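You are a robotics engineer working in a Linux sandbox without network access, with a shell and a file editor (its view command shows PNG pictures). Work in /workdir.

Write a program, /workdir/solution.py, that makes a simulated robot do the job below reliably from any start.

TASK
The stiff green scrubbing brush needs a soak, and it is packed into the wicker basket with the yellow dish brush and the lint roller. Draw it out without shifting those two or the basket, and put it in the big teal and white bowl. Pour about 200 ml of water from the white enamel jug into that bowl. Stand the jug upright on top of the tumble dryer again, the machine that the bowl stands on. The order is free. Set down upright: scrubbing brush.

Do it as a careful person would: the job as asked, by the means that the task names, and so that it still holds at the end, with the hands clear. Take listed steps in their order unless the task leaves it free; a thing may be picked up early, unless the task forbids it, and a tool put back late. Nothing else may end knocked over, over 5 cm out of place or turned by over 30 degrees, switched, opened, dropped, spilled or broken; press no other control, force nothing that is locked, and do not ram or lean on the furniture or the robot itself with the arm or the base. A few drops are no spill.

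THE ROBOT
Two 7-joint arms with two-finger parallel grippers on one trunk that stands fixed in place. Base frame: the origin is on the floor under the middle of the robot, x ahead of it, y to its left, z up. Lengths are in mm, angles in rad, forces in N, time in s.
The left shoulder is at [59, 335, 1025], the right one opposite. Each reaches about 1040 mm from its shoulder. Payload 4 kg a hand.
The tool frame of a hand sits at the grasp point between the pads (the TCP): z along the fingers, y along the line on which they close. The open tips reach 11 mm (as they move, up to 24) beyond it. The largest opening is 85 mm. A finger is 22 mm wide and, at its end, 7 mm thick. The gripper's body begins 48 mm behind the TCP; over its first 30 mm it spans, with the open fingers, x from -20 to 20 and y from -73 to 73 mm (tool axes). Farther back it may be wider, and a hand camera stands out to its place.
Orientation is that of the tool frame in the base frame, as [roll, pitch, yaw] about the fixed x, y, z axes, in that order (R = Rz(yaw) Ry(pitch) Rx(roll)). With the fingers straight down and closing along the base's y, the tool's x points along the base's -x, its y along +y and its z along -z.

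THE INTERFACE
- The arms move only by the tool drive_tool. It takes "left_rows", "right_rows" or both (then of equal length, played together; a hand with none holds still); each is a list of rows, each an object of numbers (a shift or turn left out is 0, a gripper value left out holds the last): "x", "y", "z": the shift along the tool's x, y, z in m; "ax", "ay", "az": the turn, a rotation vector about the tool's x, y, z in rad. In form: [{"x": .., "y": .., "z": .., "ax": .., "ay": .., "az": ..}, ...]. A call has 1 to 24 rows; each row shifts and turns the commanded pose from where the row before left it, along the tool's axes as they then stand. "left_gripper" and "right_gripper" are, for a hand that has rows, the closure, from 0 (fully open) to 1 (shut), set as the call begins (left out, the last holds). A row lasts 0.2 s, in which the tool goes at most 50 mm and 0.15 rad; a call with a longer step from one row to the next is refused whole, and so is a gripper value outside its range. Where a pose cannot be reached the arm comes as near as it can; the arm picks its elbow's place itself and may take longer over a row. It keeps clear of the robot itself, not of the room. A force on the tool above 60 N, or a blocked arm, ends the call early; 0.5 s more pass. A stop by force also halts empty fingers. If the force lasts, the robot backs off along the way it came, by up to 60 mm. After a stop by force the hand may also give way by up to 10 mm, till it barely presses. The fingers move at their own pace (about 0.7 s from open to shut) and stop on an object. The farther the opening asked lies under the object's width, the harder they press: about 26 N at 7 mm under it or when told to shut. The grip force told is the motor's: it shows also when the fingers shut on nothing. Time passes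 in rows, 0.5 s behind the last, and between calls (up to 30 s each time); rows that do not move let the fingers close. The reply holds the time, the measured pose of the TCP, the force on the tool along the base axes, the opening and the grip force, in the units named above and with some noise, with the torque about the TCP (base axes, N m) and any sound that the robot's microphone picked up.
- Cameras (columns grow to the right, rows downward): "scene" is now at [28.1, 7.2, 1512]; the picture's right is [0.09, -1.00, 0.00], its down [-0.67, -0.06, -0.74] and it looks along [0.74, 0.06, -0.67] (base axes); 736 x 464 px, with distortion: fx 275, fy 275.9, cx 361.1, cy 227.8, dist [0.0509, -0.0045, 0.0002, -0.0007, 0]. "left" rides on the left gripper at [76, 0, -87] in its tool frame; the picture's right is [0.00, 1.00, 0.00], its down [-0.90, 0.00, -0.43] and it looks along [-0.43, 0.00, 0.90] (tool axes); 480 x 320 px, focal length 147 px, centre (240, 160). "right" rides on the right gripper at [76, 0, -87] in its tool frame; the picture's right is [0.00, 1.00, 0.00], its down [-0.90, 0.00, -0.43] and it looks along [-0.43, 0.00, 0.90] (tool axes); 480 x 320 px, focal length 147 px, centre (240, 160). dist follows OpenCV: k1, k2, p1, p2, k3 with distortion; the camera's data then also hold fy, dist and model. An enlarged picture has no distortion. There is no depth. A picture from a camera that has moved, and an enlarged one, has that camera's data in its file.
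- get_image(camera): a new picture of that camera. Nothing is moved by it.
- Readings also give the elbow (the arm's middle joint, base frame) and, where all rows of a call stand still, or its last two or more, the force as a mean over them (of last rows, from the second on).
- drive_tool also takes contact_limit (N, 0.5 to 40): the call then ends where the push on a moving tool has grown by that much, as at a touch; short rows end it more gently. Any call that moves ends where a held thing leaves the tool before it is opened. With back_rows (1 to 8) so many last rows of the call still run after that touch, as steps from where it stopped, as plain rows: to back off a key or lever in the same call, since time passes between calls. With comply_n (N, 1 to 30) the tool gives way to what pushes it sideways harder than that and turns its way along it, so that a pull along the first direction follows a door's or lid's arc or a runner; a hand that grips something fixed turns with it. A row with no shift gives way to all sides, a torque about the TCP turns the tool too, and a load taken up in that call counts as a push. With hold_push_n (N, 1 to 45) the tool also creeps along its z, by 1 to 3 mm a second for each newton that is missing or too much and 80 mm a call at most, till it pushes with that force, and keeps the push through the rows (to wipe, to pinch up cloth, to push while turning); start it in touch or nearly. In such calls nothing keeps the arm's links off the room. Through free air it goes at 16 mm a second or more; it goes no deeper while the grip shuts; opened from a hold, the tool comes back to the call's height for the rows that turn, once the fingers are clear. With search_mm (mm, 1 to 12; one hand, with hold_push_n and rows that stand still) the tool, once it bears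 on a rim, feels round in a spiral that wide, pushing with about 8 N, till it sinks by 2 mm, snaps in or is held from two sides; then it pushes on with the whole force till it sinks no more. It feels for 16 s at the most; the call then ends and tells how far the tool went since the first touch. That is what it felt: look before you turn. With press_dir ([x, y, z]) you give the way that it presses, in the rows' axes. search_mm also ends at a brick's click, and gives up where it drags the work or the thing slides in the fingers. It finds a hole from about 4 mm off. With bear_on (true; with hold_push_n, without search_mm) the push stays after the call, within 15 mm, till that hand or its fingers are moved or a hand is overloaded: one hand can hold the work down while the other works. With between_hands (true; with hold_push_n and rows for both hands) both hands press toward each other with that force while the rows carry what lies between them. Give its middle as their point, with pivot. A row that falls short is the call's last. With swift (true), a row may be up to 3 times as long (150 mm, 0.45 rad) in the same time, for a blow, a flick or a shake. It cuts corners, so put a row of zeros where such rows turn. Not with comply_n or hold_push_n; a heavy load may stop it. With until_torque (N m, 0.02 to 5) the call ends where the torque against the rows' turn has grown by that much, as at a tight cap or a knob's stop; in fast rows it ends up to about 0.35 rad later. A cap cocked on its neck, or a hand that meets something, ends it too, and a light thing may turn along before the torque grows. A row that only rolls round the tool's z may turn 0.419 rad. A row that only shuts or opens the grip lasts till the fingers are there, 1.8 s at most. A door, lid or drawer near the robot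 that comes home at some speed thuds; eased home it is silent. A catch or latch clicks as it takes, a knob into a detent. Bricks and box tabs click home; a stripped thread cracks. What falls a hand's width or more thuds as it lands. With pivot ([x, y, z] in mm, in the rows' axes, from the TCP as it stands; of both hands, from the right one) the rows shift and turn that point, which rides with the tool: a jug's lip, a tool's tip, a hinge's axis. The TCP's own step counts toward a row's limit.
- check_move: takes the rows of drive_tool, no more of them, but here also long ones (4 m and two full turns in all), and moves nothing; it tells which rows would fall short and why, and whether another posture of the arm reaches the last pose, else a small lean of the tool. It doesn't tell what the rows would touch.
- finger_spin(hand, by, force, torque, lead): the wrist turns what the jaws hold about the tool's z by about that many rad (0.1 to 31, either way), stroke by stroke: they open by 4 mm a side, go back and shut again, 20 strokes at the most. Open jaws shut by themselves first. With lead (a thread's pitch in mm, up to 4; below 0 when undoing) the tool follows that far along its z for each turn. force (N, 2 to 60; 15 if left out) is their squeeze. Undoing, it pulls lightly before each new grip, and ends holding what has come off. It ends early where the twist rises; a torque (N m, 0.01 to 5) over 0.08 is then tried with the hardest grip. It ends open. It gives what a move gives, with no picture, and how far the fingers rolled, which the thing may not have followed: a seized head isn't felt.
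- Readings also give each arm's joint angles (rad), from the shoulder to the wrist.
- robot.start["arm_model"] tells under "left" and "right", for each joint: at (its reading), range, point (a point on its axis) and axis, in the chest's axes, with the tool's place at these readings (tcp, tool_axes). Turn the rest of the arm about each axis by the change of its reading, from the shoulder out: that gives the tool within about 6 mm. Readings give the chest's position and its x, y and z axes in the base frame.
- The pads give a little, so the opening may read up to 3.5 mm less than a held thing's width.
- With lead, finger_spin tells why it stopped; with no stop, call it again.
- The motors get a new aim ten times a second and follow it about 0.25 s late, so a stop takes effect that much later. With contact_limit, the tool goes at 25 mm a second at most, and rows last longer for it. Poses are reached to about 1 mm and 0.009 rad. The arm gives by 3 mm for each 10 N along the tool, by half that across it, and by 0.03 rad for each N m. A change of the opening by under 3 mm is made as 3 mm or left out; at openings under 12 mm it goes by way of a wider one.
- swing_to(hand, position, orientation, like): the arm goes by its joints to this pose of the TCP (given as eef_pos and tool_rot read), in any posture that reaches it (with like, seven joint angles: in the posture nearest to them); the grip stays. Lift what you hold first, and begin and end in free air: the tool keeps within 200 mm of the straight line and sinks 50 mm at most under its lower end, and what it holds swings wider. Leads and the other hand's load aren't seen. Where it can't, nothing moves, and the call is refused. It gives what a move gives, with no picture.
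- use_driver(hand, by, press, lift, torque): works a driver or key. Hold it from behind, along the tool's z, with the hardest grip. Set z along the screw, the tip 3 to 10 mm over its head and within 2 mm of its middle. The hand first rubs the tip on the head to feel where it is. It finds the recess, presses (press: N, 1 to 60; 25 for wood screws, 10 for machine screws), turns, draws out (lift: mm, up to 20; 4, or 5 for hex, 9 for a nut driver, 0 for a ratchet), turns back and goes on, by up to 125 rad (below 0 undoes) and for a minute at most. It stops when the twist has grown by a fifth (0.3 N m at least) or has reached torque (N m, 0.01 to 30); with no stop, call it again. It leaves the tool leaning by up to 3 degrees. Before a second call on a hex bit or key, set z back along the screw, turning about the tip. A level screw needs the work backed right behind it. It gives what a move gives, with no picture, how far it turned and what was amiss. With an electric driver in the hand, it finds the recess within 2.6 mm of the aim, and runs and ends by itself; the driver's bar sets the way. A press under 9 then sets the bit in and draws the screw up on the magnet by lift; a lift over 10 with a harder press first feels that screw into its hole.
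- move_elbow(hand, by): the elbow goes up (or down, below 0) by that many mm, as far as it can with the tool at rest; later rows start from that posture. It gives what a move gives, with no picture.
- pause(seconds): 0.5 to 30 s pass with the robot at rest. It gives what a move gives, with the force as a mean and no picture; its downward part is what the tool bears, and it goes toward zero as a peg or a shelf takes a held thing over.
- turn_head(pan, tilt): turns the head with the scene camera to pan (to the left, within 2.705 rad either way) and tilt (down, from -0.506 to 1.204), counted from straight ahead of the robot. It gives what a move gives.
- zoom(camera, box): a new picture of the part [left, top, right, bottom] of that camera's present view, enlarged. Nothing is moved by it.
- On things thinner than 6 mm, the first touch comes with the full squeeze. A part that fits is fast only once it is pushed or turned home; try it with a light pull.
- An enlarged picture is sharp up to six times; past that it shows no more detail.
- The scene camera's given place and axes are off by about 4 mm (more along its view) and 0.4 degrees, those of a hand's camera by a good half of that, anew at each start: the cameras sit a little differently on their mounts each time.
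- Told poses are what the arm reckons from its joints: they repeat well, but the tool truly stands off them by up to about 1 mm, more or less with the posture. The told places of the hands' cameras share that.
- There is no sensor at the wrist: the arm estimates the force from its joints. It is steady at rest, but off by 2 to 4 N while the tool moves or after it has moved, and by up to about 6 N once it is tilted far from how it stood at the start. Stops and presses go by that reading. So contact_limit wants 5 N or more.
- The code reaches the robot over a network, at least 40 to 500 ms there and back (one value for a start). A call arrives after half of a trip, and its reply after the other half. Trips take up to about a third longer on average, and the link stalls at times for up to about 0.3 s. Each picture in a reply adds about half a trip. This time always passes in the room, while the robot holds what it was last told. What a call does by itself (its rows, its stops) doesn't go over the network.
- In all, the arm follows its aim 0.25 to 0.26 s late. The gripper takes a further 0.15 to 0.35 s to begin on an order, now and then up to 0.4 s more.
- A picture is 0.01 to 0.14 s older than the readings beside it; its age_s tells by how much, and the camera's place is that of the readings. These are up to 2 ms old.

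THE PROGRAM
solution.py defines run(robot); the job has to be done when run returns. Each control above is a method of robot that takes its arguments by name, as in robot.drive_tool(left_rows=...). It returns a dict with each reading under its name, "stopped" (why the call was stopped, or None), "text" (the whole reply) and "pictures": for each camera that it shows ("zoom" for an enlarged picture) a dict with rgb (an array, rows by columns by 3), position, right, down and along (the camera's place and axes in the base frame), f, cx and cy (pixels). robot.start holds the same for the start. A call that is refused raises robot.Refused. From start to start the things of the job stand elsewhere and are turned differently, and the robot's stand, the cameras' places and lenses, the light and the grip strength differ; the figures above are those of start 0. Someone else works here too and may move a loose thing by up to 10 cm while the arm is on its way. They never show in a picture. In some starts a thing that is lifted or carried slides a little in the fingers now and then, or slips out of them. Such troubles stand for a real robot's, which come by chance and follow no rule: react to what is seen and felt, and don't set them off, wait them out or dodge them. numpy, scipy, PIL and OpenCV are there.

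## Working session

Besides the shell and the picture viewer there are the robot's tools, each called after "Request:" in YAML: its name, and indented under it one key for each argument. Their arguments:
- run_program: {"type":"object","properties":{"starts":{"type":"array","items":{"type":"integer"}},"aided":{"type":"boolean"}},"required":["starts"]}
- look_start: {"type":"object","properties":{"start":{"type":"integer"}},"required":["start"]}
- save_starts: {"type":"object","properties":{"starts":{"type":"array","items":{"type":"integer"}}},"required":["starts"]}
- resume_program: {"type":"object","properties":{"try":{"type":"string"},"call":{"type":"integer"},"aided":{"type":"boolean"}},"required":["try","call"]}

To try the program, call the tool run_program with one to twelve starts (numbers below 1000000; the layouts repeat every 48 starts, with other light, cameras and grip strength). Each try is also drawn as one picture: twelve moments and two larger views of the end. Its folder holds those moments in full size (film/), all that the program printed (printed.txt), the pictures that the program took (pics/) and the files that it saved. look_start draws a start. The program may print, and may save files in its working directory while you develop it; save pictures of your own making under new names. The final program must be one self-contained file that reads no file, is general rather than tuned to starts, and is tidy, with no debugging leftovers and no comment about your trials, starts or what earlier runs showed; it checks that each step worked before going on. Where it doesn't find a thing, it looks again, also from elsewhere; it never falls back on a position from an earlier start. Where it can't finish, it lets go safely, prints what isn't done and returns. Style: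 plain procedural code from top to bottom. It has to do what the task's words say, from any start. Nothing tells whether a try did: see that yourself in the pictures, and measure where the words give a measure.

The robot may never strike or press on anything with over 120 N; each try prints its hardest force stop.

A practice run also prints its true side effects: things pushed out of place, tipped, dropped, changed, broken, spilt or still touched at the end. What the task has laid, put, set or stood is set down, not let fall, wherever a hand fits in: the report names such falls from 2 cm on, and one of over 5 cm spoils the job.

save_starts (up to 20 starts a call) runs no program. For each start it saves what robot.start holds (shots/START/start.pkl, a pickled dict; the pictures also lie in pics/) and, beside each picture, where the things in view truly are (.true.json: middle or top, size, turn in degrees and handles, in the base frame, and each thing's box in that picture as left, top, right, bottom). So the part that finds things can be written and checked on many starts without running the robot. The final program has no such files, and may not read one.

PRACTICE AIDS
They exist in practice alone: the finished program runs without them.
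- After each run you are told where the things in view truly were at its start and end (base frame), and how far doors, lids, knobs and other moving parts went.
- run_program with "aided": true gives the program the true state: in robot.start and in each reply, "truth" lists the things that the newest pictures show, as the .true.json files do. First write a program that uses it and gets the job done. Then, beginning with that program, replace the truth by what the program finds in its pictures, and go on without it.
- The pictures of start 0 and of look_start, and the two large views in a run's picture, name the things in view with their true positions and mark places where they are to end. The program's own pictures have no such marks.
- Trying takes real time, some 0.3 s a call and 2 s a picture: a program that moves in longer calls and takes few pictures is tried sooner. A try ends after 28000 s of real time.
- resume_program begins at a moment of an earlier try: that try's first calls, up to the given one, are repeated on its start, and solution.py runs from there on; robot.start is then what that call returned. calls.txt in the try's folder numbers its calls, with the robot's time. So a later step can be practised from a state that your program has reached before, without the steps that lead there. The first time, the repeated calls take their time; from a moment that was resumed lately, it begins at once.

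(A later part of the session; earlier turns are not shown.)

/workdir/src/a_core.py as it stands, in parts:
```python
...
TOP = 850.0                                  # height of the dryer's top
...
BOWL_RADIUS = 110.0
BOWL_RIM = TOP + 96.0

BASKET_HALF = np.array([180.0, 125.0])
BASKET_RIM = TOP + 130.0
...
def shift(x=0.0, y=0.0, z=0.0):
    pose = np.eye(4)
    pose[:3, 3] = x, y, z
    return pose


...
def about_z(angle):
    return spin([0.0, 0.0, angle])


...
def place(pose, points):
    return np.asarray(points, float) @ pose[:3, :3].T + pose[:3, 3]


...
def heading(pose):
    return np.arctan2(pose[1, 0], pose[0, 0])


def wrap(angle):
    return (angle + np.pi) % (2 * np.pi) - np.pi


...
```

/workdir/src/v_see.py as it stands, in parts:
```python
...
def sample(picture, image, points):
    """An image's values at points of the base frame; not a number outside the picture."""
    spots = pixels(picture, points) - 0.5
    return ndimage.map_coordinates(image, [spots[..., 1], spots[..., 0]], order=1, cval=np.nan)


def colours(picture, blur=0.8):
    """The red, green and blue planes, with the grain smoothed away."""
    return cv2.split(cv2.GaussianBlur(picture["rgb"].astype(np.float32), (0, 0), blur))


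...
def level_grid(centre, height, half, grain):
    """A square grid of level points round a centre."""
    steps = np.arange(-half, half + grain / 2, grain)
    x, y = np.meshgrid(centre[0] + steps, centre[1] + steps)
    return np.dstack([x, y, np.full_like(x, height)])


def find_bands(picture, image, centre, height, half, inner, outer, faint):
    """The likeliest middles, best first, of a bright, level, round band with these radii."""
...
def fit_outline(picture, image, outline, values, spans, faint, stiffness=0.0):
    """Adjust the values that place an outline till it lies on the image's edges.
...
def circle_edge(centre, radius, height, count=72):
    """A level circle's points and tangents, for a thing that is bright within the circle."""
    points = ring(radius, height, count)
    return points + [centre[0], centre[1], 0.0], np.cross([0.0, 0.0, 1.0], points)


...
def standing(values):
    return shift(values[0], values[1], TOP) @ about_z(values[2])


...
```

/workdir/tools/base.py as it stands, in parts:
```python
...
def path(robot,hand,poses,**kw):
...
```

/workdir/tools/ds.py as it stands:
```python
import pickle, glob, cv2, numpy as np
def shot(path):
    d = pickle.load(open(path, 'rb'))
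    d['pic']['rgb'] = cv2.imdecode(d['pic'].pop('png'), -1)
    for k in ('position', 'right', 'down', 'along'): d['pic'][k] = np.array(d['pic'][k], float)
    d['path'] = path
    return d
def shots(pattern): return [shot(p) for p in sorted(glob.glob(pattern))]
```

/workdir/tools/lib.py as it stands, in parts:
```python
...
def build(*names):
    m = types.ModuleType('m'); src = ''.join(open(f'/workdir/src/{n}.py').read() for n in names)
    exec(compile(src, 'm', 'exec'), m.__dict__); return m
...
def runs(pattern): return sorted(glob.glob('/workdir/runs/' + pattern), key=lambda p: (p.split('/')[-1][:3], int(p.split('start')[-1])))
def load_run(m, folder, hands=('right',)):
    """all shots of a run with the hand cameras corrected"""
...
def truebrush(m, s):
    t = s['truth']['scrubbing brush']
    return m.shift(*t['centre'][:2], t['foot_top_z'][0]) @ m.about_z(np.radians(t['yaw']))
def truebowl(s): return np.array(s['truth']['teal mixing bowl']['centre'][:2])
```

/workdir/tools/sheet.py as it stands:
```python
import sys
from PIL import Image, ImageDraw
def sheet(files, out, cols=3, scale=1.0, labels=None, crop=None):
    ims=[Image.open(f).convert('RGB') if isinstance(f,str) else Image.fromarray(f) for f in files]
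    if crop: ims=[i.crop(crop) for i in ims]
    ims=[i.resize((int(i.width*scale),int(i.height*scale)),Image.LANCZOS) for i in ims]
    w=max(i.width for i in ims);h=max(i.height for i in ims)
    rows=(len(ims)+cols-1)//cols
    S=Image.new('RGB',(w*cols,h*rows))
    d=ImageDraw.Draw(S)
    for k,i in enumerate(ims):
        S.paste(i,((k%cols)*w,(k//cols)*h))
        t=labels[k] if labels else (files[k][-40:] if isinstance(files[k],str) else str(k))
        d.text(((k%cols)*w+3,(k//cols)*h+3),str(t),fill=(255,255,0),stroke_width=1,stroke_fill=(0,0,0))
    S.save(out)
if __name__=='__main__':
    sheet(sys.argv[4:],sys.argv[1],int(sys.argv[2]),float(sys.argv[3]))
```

View /workdir/view/a.png

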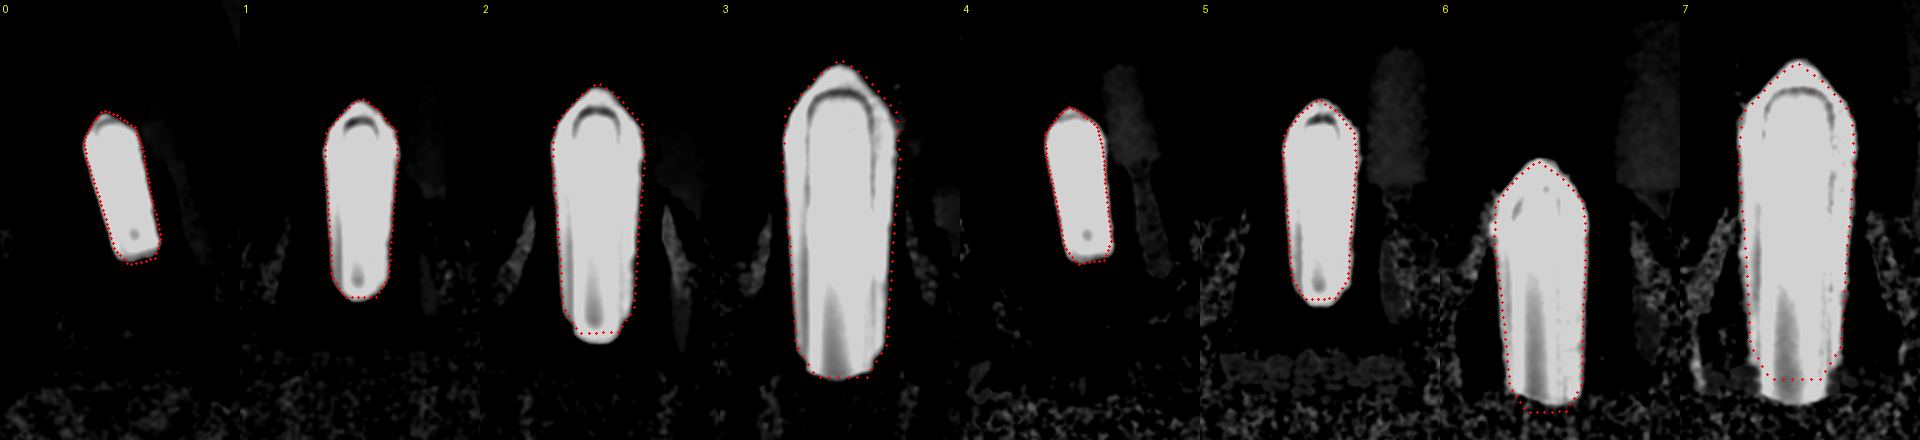

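```bash
cd /workdir && cat > src/v_rest.py <<'EOF'


# ---------------------------------------------------------------- seeing the bowl, the basket and the brush

def spot_bowl(picture, centre, half):
    """The middle of the bowl within some distance of a place, by its teal rim; or None."""
    red, green, blue = colours(picture)
    teal = (green + blue - 2 * red) / (red + green + blue + 30.0)

    def outline(values):
        inner, outer = circle_edge(values, BOWL_INSIDE, BOWL_RIM + values[2]), \
            circle_edge(values, BOWL_RADIUS, BOWL_RIM + values[2])
        return np.vstack([inner[0], outer[0]]), np.vstack([-inner[1], outer[1]])

    guess = find_bands(picture, teal, centre, BOWL_RIM, half, BOWL_INSIDE, BOWL_RADIUS, 0.02)[0]
    values, borne = fit_outline(picture, teal, outline, (*guess, 0.0), (8.0, 4.0, 2.5), 0.03, np.array([0, 0, 0.3]))
    return shift(values[0], values[1], TOP + values[2]), borne.mean()


def basket_edges(pose):
    """The outer edge of the basket's rim."""
    (long, wide), shares = BASKET_HALF, np.linspace(-0.8, 0.8, 15)
    half = np.r_[np.c_[np.full(15, long), wide * shares], np.c_[-long * shares, np.full(15, wide)]]
    points = np.c_[np.r_[half, -half], np.full(60, BASKET_RIM - TOP - 5.0)]
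    tangents = np.repeat([(0.0, 1.0, 0.0), (-1.0, 0.0, 0.0), (0.0, -1.0, 0.0), (1.0, 0.0, 0.0)], 15, axis=0)
    return place(pose, points), tangents @ pose[:3, :3].T


def spot_basket(picture, centre, half):
    """The pose of the wicker basket within some distance of a place, or None."""
    _, green, blue = colours(picture, 2.0)
    wicker = np.clip(((green - blue) / (green + blue + 10.0) - 0.12) / 0.1, 0.0, 1.0)
    places = level_grid(centre, 0.0, half, 12.0).reshape(-1, 1, 3)
    guesses = []
    for turn in np.radians(np.arange(-90.0, 90.0, 10.0)):
        points, tangents = basket_edges(about_z(turn) @ shift(z=TOP))
        out = np.cross(tangents, [0.0, 0.0, 1.0])
        scores = np.nan_to_num(sample(picture, wicker, places + points - 8.0 * out)
                               - sample(picture, wicker, places + points + 22.0 * out)).mean(axis=1)
        guesses.append((scores.max(), *places[scores.argmax(), 0, :2], turn))
    values, borne = fit_outline(picture, wicker, lambda trial: basket_edges(standing(trial)), max(guesses)[1:],
                                (20.0, 12.0, 8.0), 0.1)
    return standing(values), borne.mean()


def brush_edges(pose):
    """The outline of the brush's back, which is pointed toward its x."""
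    side = np.array([(-83.0, 16.0), (-70.0, 23.5), (25.0, 30.3), (50.0, 28.7), (68.0, 13.2), (77.6, 0.0)])
    corners = np.vstack([side[:-1] * [1.0, -1.0], side[::-1], side[:1] * [1.0, -1.0]])
    lengths = np.r_[0.0, np.cumsum(np.linalg.norm(np.diff(corners, axis=0), axis=1))]
    marks = np.linspace(0.0, lengths[-1], 80, endpoint=False)
    points = place(pose, np.c_[np.interp(marks, lengths, corners[:, 0]), np.interp(marks, lengths, corners[:, 1]),
                               np.full(80, 39.0)])
    return points, np.gradient(points, axis=0)


def greenness(picture):
    red, green, blue = colours(picture, 1.0)
    return np.clip((green - np.maximum(red, blue)) / (green + 12.0), 0.0, 0.3)


def spot_brush(picture, centre, half):
    """The pose of the upright brush, with its foot at the height of a place near which it stands; or None."""
    green = greenness(picture)
    grid = level_grid(centre, centre[2] + 45.0, half, 2.0)
    labels, count = ndimage.label(ndimage.binary_opening(np.nan_to_num(sample(picture, green, grid)) > 0.18, iterations=2))
    if count == 0:
        return None
    patch = grid[labels == np.bincount(labels[labels > 0]).argmax()][:, :2]
    along = np.linalg.eigh(np.cov(patch.T))[1][:, 1]

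    def pose(values):
        return shift(z=centre[2] - TOP) @ standing(values)

    fits = [fit_outline(picture, green, lambda trial: brush_edges(pose(trial)),
                        (*(patch.mean(axis=0) + offset * along), np.arctan2(along[1], along[0]) + flip),
                        (18.0, 10.0, 6.0, 4.0), 0.05)
            for flip in (0.0, np.pi) for offset in (-15.0, 0.0, 15.0)]
    values, borne = max(fits, key=lambda fit: fit[1].sum())
    return pose(values), borne.mean()
EOF
python3 - <<'EOF'
s=open('src/a_core.py').read()
s=s.replace("BOWL_RIM = ","BOWL_INSIDE = 105.5                          # radius of the rim's inner edge\nBOWL_RIM = ",1)
open('src/a_core.py','w').write(s)
EOF
cat > /tmp/t7.py <<'EOF'
import sys; sys.path.insert(0,"/workdir/tools")
from lib import *
m=build('a_core','v_see','v_rest')
A=[s for f in runs('012_*')+runs('008_*') for s in load_run(m,f)]
def go(name,tags,fn):
    for tag in tags:
        out=[]; t0=time.time()
        for s in A:
            if s['tag']==tag: out.append(f"{s['start']}:"+fn(s))
        print(name,tag,f'{(time.time()-t0)/len(out):.2f}s',' '.join(out[:18]))
def bowl(s):
    P,sc=m.spot_bowl(s['pic'],(750,0),450) if s['tag']=='scenetop' else m.spot_bowl(s['pic'],truebowl(s)+30,130); d=P[:2,3]-truebowl(s); return f"{d[0]:.0f},{d[1]:.0f},{P[2,3]-850:.0f}({sc*100:.0f})"
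def basket(s):
    P,sc=m.spot_basket(s['pic'],(750,0),400); d=P[:2,3]-truebrush(m,s)[:2,3]-[3,0]; return f"{d[0]:.0f},{d[1]:.0f},{np.degrees(m.heading(P)):.0f}({sc*100:.0f})"
def brush(s):
    T=truebrush(m,s); P,sc=m.spot_brush(s['pic'],T[:3,3]+[30,10,0],200); d=P[:2,3]-T[:2,3]; return f"{d[0]:.0f},{d[1]:.0f},{np.degrees(m.wrap(m.heading(P)-m.heading(T))):.0f}({sc*100:.0f})"
go('bowl',['scenetop','bowl','bowlleft','brushover'],bowl); go('basket',['scenetop'],basket); go('brush',['brushwide','brush90','brush40','brush0','brushgrip','brushdone'],brush)
EOF
python3 /tmp/t7.py
```

```text
bowl scenetop 0.06s 0:4,-1,-9(80) 1:-6,-1,0(86) 4:-5,-7,-6(80) 5:-9,-1,2(80) 6:-3,-3,1(86) 9:1,2,-4(85) 10:2,-1,2(76) 11:2,-0,4(76) 12:-1,-3,7(81) 13:-6,-7,3(81) 15:-4,0,1(78) 16:-3,-2,0(83)
bowl bowl 0.02s 0:4,-1,-10(89) 1:-4,-1,-1(89) 4:-4,-7,-7(91) 5:-8,-1,1(90) 6:-3,-3,1(93) 9:3,2,-5(87) 10:4,-1,1(90) 11:3,-0,4(90) 12:1,-3,6(90) 13:-5,-7,2(92) 15:-3,0,0(88) 16:-2,-2,-1(92) 2:-2,4,9(81) 2:-2,4,8(89) 2:-2,4,8(89) 2:-2,4,8(90) 2:-2,4,8(89) 2:-2,4,9(87)
bowl bowlleft 0.02s 0:-2,2,-2(70) 1:-2,-2,1(75) 4:-0,1,1(75) 5:-1,-1,-0(69) 6:-0,-1,3(78) 9:-3,1,1(67) 10:-2,2,3(74) 11:-0,-2,-3(75) 12:-0,2,-1(78) 13:-3,-1,-2(61) 15:1,-1,-3(73) 16:-2,1,7(74)
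bowl brushover 0.02s 8:0,0,4(65)
basket scenetop 0.64s 0:-14,1,-0(64) 1:-2,-1,0(73) 4:-17,-6,0(59) 5:-2,-1,-0(74) 6:-11,-8,-0(80) 9:-78,3,0(63) 10:-73,-4,-1(63) 11:-63,-6,2(66) 12:-64,-3,-1(70) 13:-3,-6,-1(56) 15:-6,2,-0(78) 16:-10,-7,-0(81)
brush brushwide 0.09s 0:-1,1,-1(91) 1:-1,-2,-1(93) 4:0,1,-1(96) 5:-1,-2,-0(90) 6:2,-1,-1(96) 9:-3,0,-0(93) 10:-2,1,-1(93) 11:-2,-2,-1(85) 12:-2,2,-0(95) 13:-4,-3,-0(95) 15:0,-0,-1(96) 16:-1,-1,-1(89)
brush brush90 0.08s 0:-1,0,-0(86) 1:-0,-3,-1(91) 4:1,1,-1(91) 5:1,-1,-0(91) 6:4,-1,-1(90) 9:-0,-1,-1(92) 10:-0,0,-1(90) 11:-0,-1,-0(91) 12:-0,0,-1(92) 13:-0,-3,-1(88) 15:2,-1,-1(94) 16:2,-1,-1(84)
brush brush40 0.09s 0:-2,1,-1(88) 1:-1,-2,-1(90) 4:1,1,-0(90) 5:1,-1,-0(90) 6:3,-1,-0(90) 9:-1,-1,-0(90) 10:0,1,-0(90) 11:-1,-1,-1(85) 12:-0,1,-0(90) 13:-1,-3,-0(90) 15:2,-1,-0(88) 16:3,0,-1(89)
brush brush0 0.09s 0:-2,2,-0(76) 1:-1,-2,-0(85) 4:-1,1,-1(94) 5:0,-1,0(96) 6:3,-1,-1(90) 9:-0,-1,-0(90) 10:-0,1,-0(90) 11:-1,-3,-0(67) 12:-1,1,-0(91) 13:-2,-3,-1(93) 15:1,-1,-0(67) 16:2,0,-1(84)
brush brushgrip 0.09s 2:55,-13,-5(31) 8:3,0,0(69)
brush brushdone 0.09s 8:1,-1,0(79)
```

```bash
cd /workdir; ls -la . src tools; wc -l src/*.py tools/*.py; cat src/a_core.py
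```

```text
.:
total 60
drwxr-xr-x  9 agent agent  4096 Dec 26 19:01 .
drwxr-xr-x 22 root  root   4096 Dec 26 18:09 ..
drwxr-xr-x  2 agent agent  4096 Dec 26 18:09 pics
drwxr-xr-x 27 agent agent  4096 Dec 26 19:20 runs
drwxr-xr-x 22 agent agent  4096 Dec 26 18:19 shots
-rw-r--r--  1 agent agent 23337 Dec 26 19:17 solution.py
drwxr-xr-x  2 agent agent  4096 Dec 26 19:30 src
drwxr-xr-x  3 agent agent  4096 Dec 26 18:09 start0
drwxr-xr-x  2 agent agent  4096 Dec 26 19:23 tools
drwxr-xr-x  2 agent agent  4096 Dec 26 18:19 view

src:
total 80
drwxr-xr-x 2 agent agent  4096 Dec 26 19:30 .
drwxr-xr-x 9 agent agent  4096 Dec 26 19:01 ..
-rw-r--r-- 1 agent agent 13593 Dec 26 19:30 a_core.py
-rw-r--r-- 1 agent agent  1951 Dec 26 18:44 b_truth.py
-rw-r--r-- 1 agent agent  4197 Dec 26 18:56 c_head.py
-rw-r--r-- 1 agent agent  8804 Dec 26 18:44 c_try.py
-rw-r--r-- 1 agent agent  1196 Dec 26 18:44 dev.py
-rw-r--r-- 1 agent agent  4187 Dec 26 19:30 v_rest.py
-rw-r--r-- 1 agent agent 10910 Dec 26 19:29 v_see.py
-rw-r--r-- 1 agent agent  2746 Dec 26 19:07 x_grip.py
-rw-r--r-- 1 agent agent  2571 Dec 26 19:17 x_survey.py

tools:
total 48
drwxr-xr-x 2 agent agent 4096 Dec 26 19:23 .
drwxr-xr-x 9 agent agent 4096 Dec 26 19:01 ..
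-rw-r--r-- 1 agent agent 5941 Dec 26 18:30 base.py
-rw-r--r-- 1 agent agent  355 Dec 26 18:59 ds.py
-rw-r--r-- 1 agent agent 2352 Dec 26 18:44 fake.py
-rw-r--r-- 1 agent agent 1374 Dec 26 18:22 kin.py
-rwxr-xr-x 1 agent agent   90 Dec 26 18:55 lg.sh
-rw-r--r-- 1 agent agent 2206 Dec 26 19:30 lib.py
-rw-r--r-- 1 agent agent 2014 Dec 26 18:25 pv.py
-rw-r--r-- 1 agent agent  883 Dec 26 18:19 sheet.py
-rw-r--r-- 1 agent agent  879 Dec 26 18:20 tab.py
  348 src/a_core.py
   33 src/b_truth.py
  101 src/c_head.py
  197 src/c_try.py
   18 src/dev.py
   80 src/v_rest.py
  218 src/v_see.py
   40 src/x_grip.py
   45 src/x_survey.py
  120 tools/base.py
    8 tools/ds.py
   43 tools/fake.py
   30 tools/kin.py
   42 tools/lib.py
   39 tools/pv.py
   17 tools/sheet.py
   12 tools/tab.py
 1391 total
"""Pour 200 ml from the enamel jug into the teal bowl, then stand the scrubbing brush in the bowl.

The right hand turns the jug on the spot by its rim until the handle is on the right, takes it with one
finger through the handle, pours while the head camera measures the pool in the bowl, and stands it back.
The left hand then lifts the brush straight out of the basket and lowers it into the bowl until it bears.

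Lengths are in mm and angles in rad. A pose is a 4 x 4 matrix in the base frame.
"""
import cv2
import numpy as np
from scipy import ndimage, optimize
from scipy.spatial.transform import Rotation

WANTED_ML = 200.0
TOP = 850.0                                  # height of the dryer's top

# The jug's frame stands in the middle of its foot, with x toward the handle.
JUG_HEIGHT = 150.0
JUG_RADIUS = 50.0
JUG_WALL = 3.9
JUG_BAR = 84.0                               # from the axis to the handle's upright bar
JUG_FLOOR = 7.0
JUG_GRIP = np.array([JUG_BAR, 0.0, 101.0])   # where the pads cross that bar
JUG_LIP = np.array([-57.3, 0.0, 147.6])

BOWL_RADIUS = 110.0
BOWL_INSIDE = 105.5                          # radius of the rim's inner edge
BOWL_RIM = TOP + 96.0

BASKET_HALF = np.array([180.0, 125.0])
BASKET_RIM = TOP + 130.0

CAMERA_IN_TOOL = np.array([76.0, 0.0, -87.0])
SIDE = {"left": 1.0, "right": -1.0}

now = {}                                     # the robot's latest readings
arms = {}                                    # joint axes of each arm with all joints at zero


class Trouble(Exception):
    """A step did not work; the text says why."""


# ---------------------------------------------------------------- poses

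def shift(x=0.0, y=0.0, z=0.0):
    pose = np.eye(4)
    pose[:3, 3] = x, y, z
    return pose


def spin(vector):
    pose = np.eye(4)
    pose[:3, :3] = cv2.Rodrigues(np.array(vector, float))[0]
    return pose


def about_y(angle):
    return spin([0.0, angle, 0.0])


def about_z(angle):
    return spin([0.0, 0.0, angle])


def inverse(pose):
    return np.linalg.inv(pose)


def place(pose, points):
    return np.asarray(points, float) @ pose[:3, :3].T + pose[:3, 3]


def turn_between(a, b):
    """The rotation vector, in the axes of pose a, that turns it into pose b."""
    return Rotation.from_matrix(a[:3, :3].T @ b[:3, :3]).as_rotvec()


def gap(a, b):
    """The distance and the angle between two poses."""
    return np.linalg.norm(b[:3, 3] - a[:3, 3]), np.linalg.norm(turn_between(a, b))


def blend(a, b, share):
    pose = a @ spin(share * turn_between(a, b))
    pose[:3, 3] = a[:3, 3] + share * (b[:3, 3] - a[:3, 3])
    return pose


def heading(pose):
    return np.arctan2(pose[1, 0], pose[0, 0])


def wrap(angle):
    return (angle + np.pi) % (2 * np.pi) - np.pi


def pointing(course, lean):
    """A hand whose fingers lean from straight down toward a course, with its camera on top."""
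    return about_z(course) @ about_y(-lean) @ np.diag([1.0, -1.0, -1.0, 1.0])


def standby(hand):
    """A pose in free air that leaves the head camera a clear view of the dryer."""
    return shift(470.0, 480.0 * SIDE[hand], 1130.0) @ pointing(0.0, 0.7)


# ---------------------------------------------------------------- the arms' reach

def chain(arm, joints):
    """The tool's pose, and each joint's point and axis, at these joint angles."""
    moved, points, axes = np.eye(4), [], []
    for point, axis, angle in zip(arm["points"], arm["axes"], joints):
        points.append(place(moved, point))
        axes.append(moved[:3, :3] @ axis)
        step = spin(axis * angle)
        step[:3, 3] = point - step[:3, :3] @ point
        moved = moved @ step
    return moved @ arm["tool"], np.array(points), np.array(axes)


def learn_arms(start):
    chest = shift(*start["chest position"])
    chest[:3, :3] = np.array(start["chest axes"]).T
    for hand, model in start["arm_model"].items():
        tool = shift(*model["tcp"])
        tool[:3, :3] = Rotation.from_matrix(np.array(model["tool_axes"]).T).as_matrix()
        told = {"points": place(chest, model["point"]), "axes": np.array(model["axis"]) @ chest[:3, :3].T,
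                "tool": chest @ tool}
        tool, points, axes = chain(told, -np.array(model["at"]))
        arms[hand] = {"points": points, "axes": axes, "tool": tool, "range": np.array(model["range"]),
                      "shoulder": points[1], "upper": points[3, 2] - points[1, 2],
                      "fore": points[5, 2] - points[3, 2], "hand": tool[2, 3] - points[5, 2]}


def bearing(hand, point):
    """The course from a shoulder to a point."""
    away = np.asarray(point)[:2] - arms[hand]["shoulder"][:2]
    return np.arctan2(away[1], away[0])


def to_wrist(hand, pose):
    return place(pose, [0.0, 0.0, -arms[hand]["hand"]]) - arms[hand]["shoulder"]


def within_reach(hand, pose):
    arm = arms[hand]
    return 300.0 < np.linalg.norm(to_wrist(hand, pose)) < arm["upper"] + arm["fore"] - 14.0


def settle(hand, joints, pose):
    """The joint angles that reach a pose with the least change, as the arm's own control finds them."""
    for _ in range(12):
        tool, points, axes = chain(arms[hand], joints)
        error = np.r_[(pose[:3, 3] - tool[:3, 3]) / 300.0, tool[:3, :3] @ turn_between(tool, pose)]
        if np.linalg.norm(error) < 0.004:
            return joints, points[3]
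        slopes = np.r_[np.cross(axes, tool[:3, 3] - points).T / 300.0, axes.T]
        joints = joints + slopes.T @ np.linalg.solve(slopes @ slopes.T + 0.001 * np.eye(6), error)
    return None, None


def postures(hand, pose):
    """Joint angles for a pose, with the elbow at several places and the wrist either way round."""
    arm = arms[hand]
    span = to_wrist(hand, pose)
    length = np.linalg.norm(span)
    along = span / length
    above = np.array([0.0, 0.0, 1.0]) - along[2] * along
    above /= np.linalg.norm(above)
    rise = np.arccos((arm["upper"] ** 2 + length ** 2 - arm["fore"] ** 2) / (2 * arm["upper"] * length))
    signs = np.sign(arm["axes"].sum(axis=1))
    found = []
    for swivel in (-0.15, -0.5, 0.2, -0.85, 0.55):
        upper = np.cos(rise) * along + np.sin(rise) * place(spin(along * swivel * SIDE[hand]), above)
        fore = (span - arm["upper"] * upper) / arm["fore"]
        hinge = np.cross(upper, fore) / np.linalg.norm(np.cross(upper, fore))
        shoulder = np.c_[np.cross(hinge, upper), hinge, upper]
        bend = np.arccos(upper @ fore)
        wrist = (shoulder @ about_y(bend)[:3, :3]).T @ pose[:3, :3] @ arm["tool"][:3, :3].T
        a, b, c = Rotation.from_matrix(wrist).as_euler("ZYZ")
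        for last in ((a, b, c), (a + np.pi, -b, c + np.pi)):
            guess = wrap(signs * np.r_[Rotation.from_matrix(shoulder).as_euler("ZYZ"), bend, last])
            joints = settle(hand, guess, pose)[0]
            if joints is not None:
                found.append(joints)
    return found


def can_follow(hand, joints, poses):
    """Whether the arm gets through these poses off its joint limits and with its elbow up and out."""
    low, high = arms[hand]["range"].T
    last = chain(arms[hand], joints)[0]
    for pose in poses:
        distance, angle = gap(last, pose)
        count = int(max(distance / 25.0, angle / 0.07)) + 1
        for step in range(1, count + 1):
            joints, elbow = settle(hand, joints, blend(last, pose, step / count))
            if joints is None or min((joints - low).min(), (high - joints).min()) < 0.1:
                return False
            if elbow[2] < 1150.0 or elbow[1] * SIDE[hand] < 110.0:
                return False
        last = pose
    return True


# ---------------------------------------------------------------- room for the hand

def hand_outline(opening):
    """Points on the outside of the fingers, the gripper's body, its camera and the wrist, in tool axes."""
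    half = opening / 2
    tip = np.sqrt(57.0 ** 2 - (half - 5.5) ** 2) - 32.5
    slices = [(11, -11, half + 7, tip), (11, -11, half + 14, tip - 6), (11, -11, half + 14, tip - 22),
              (14, -14, half + 31, tip - 45), (20, -20, half / 2 + 49, tip - 68), (20, -20, 68, tip - 95),
              (96, -53, 20, -75), (96, -53, 20, -115), (77, -30, 48, -125), (77, -30, 48, -165)]
    slices += [(45, -45, 35, z) for z in range(-140, -341, -40)]
    return np.array([(x, y, z) for top, bottom, wide, z in slices for x in (top, bottom) for y in (-wide, wide)],
                    float)


def ring(radius, z, count=36):
    angles = np.linspace(0, 2 * np.pi, count, endpoint=False)
    return np.c_[radius * np.cos(angles), radius * np.sin(angles), np.full(count, z)]


def handle_outline():
    return np.array([(JUG_BAR + 4.5, y, z) for y in (-4.5, 4.5) for z in (45.0, 90.0, 128.0)])


def jug_outline():
    return np.vstack([ring(JUG_RADIUS, z) for z in np.linspace(0.0, JUG_HEIGHT, 16)] + [handle_outline()])


def off_block(sideways, height):
    """The distance from an upright block, given the distances from its sides and over its top."""
    outside = np.hypot(np.maximum(sideways, 0), np.maximum(height, 0))
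    return (outside + np.minimum(np.maximum(sideways, height), 0)).min()


def off_basket(points, basket):
    sideways = (np.abs(place(inverse(basket), points)[:, :2]) - BASKET_HALF).max(axis=1)
    return off_block(sideways, points[:, 2] - BASKET_RIM)


def off_bowl(points, bowl):
    return off_block(np.linalg.norm(points[:, :2] - bowl, axis=1) - BOWL_RADIUS, points[:, 2] - BOWL_RIM)


def clearance(points, room):
    """The least distance of these points from the bowl, the basket and the wall behind the dryer."""
    return min(off_bowl(points, room["bowl"]), off_basket(points, room["basket"]),
               room["wall"] - points[:, 0].max())


# ---------------------------------------------------------------- moving

def note(reply):
    now.update({name: value for name, value in reply.items() if name != "pictures"})
    return reply


def tool_pose(hand):
    pose = shift(*now[hand + "_eef_pos"])
    pose[:3, :3] = Rotation.from_euler("xyz", now[hand + "_tool_rot"]).as_matrix()
    return pose


def joint_angles(hand):
    return np.array(now[hand + "_joint angles"], float)


def row_between(a, b):
    step = np.r_[place(inverse(a), b[:3, 3]) / 1000.0, turn_between(a, b)]
    return dict(zip(("x", "y", "z", "ax", "ay", "az"), map(float, step)))


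def follow(robot, hand, poses, step=40.0, turn=0.1, touch=None):
    """Move through poses, easing in and out, by at most step and turn a row. Returns why it stopped, or None."""
    poses = [tool_pose(hand)] + list(poses)
    costs = [max(distance / step, angle / turn, 1e-6) for distance, angle in map(gap, poses, poses[1:])]
    marks = np.r_[0.0, np.cumsum(costs)]
    calls = int(np.ceil(marks[-1] / 22.0))
    count = int(np.ceil(marks[-1] / calls)) + 2
    pace = np.minimum(1.0, 0.4 * np.minimum(np.arange(1, count + 1), np.arange(count, 0, -1)))
    options = {} if touch is None else {"contact_limit": touch}
    for call in range(calls):
        way = [tool_pose(hand)]
        for mark in (call + np.cumsum(pace) / pace.sum()) * marks[-1] / calls:
            leg = min(np.searchsorted(marks, mark), len(costs)) - 1
            way.append(blend(poses[leg], poses[leg + 1], (mark - marks[leg]) / costs[leg]))
        reply = note(robot.drive_tool(**{hand + "_rows": list(map(row_between, way, way[1:]))}, **options))
        dev_move(hand, way[-1], reply)  #DEV
        if reply["stopped"]:
            return reply["stopped"]
        distance, angle = gap(tool_pose(hand), way[-1])
        if distance > 10.0 or angle > 0.1:
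            return "the arm fell short of its aim"
    return None


def move(robot, hand, poses, step=40.0, turn=0.1):
    """Move through free air."""
    stopped = follow(robot, hand, poses, step, turn)
    if stopped:
        raise Trouble(f"the {hand} hand did not get through: {stopped}")


def set_opening(robot, hand, opening):
    """Drive the fingers to an opening (0 grips) and return the opening that they reach."""
    closure = float(np.clip(1.0 - opening / 85.0, 0.0, 1.0))
    reply = note(robot.drive_tool(**{hand + "_rows": [{"x": 0.0}] * 5, hand + "_gripper": closure}))
    dev_move(hand, tool_pose(hand), reply)  #DEV
    return now[hand + "_width"]


def swing(robot, hand, pose, joints):
    turned = Rotation.from_matrix(pose[:3, :3]).as_euler("xyz")
    reply = note(robot.swing_to(hand=hand, position=pose[:3, 3].tolist(), orientation=turned.tolist(),
                                like=joints.tolist()))
    dev_move(hand, pose, reply)  #DEV
    if reply["stopped"]:
        raise Trouble(f"the {hand} arm was stopped in its swing: {reply['stopped']}")


def retire(robot, hand):
    """Take the empty hand up clear of everything on the dryer, and then to its standby pose."""
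    here, rest = tool_pose(hand), standby(hand)
    if gap(here, rest)[0] < 10.0:
        return
    if here[2, 3] < 1060.0:
        back = (here[2, 3] - 1060.0) * 0.4
        course = bearing(hand, here[:3, 3])
        move(robot, hand, [shift(back * np.cos(course), back * np.sin(course), 1060.0 - here[2, 3]) @ here])
    if follow(robot, hand, [rest]):
        swing(robot, hand, rest, postures(hand, rest)[0])


def get_ready(robot, hand, poses):
    """See to it that the empty arm stands so that it can follow these poses; False if no posture will do."""
    if can_follow(hand, joint_angles(hand), poses):
        return True
    for joints in postures(hand, standby(hand)):
        if can_follow(hand, joints, poses):
            retire(robot, hand)
            swing(robot, hand, standby(hand), joints)
            return True
    return False
```

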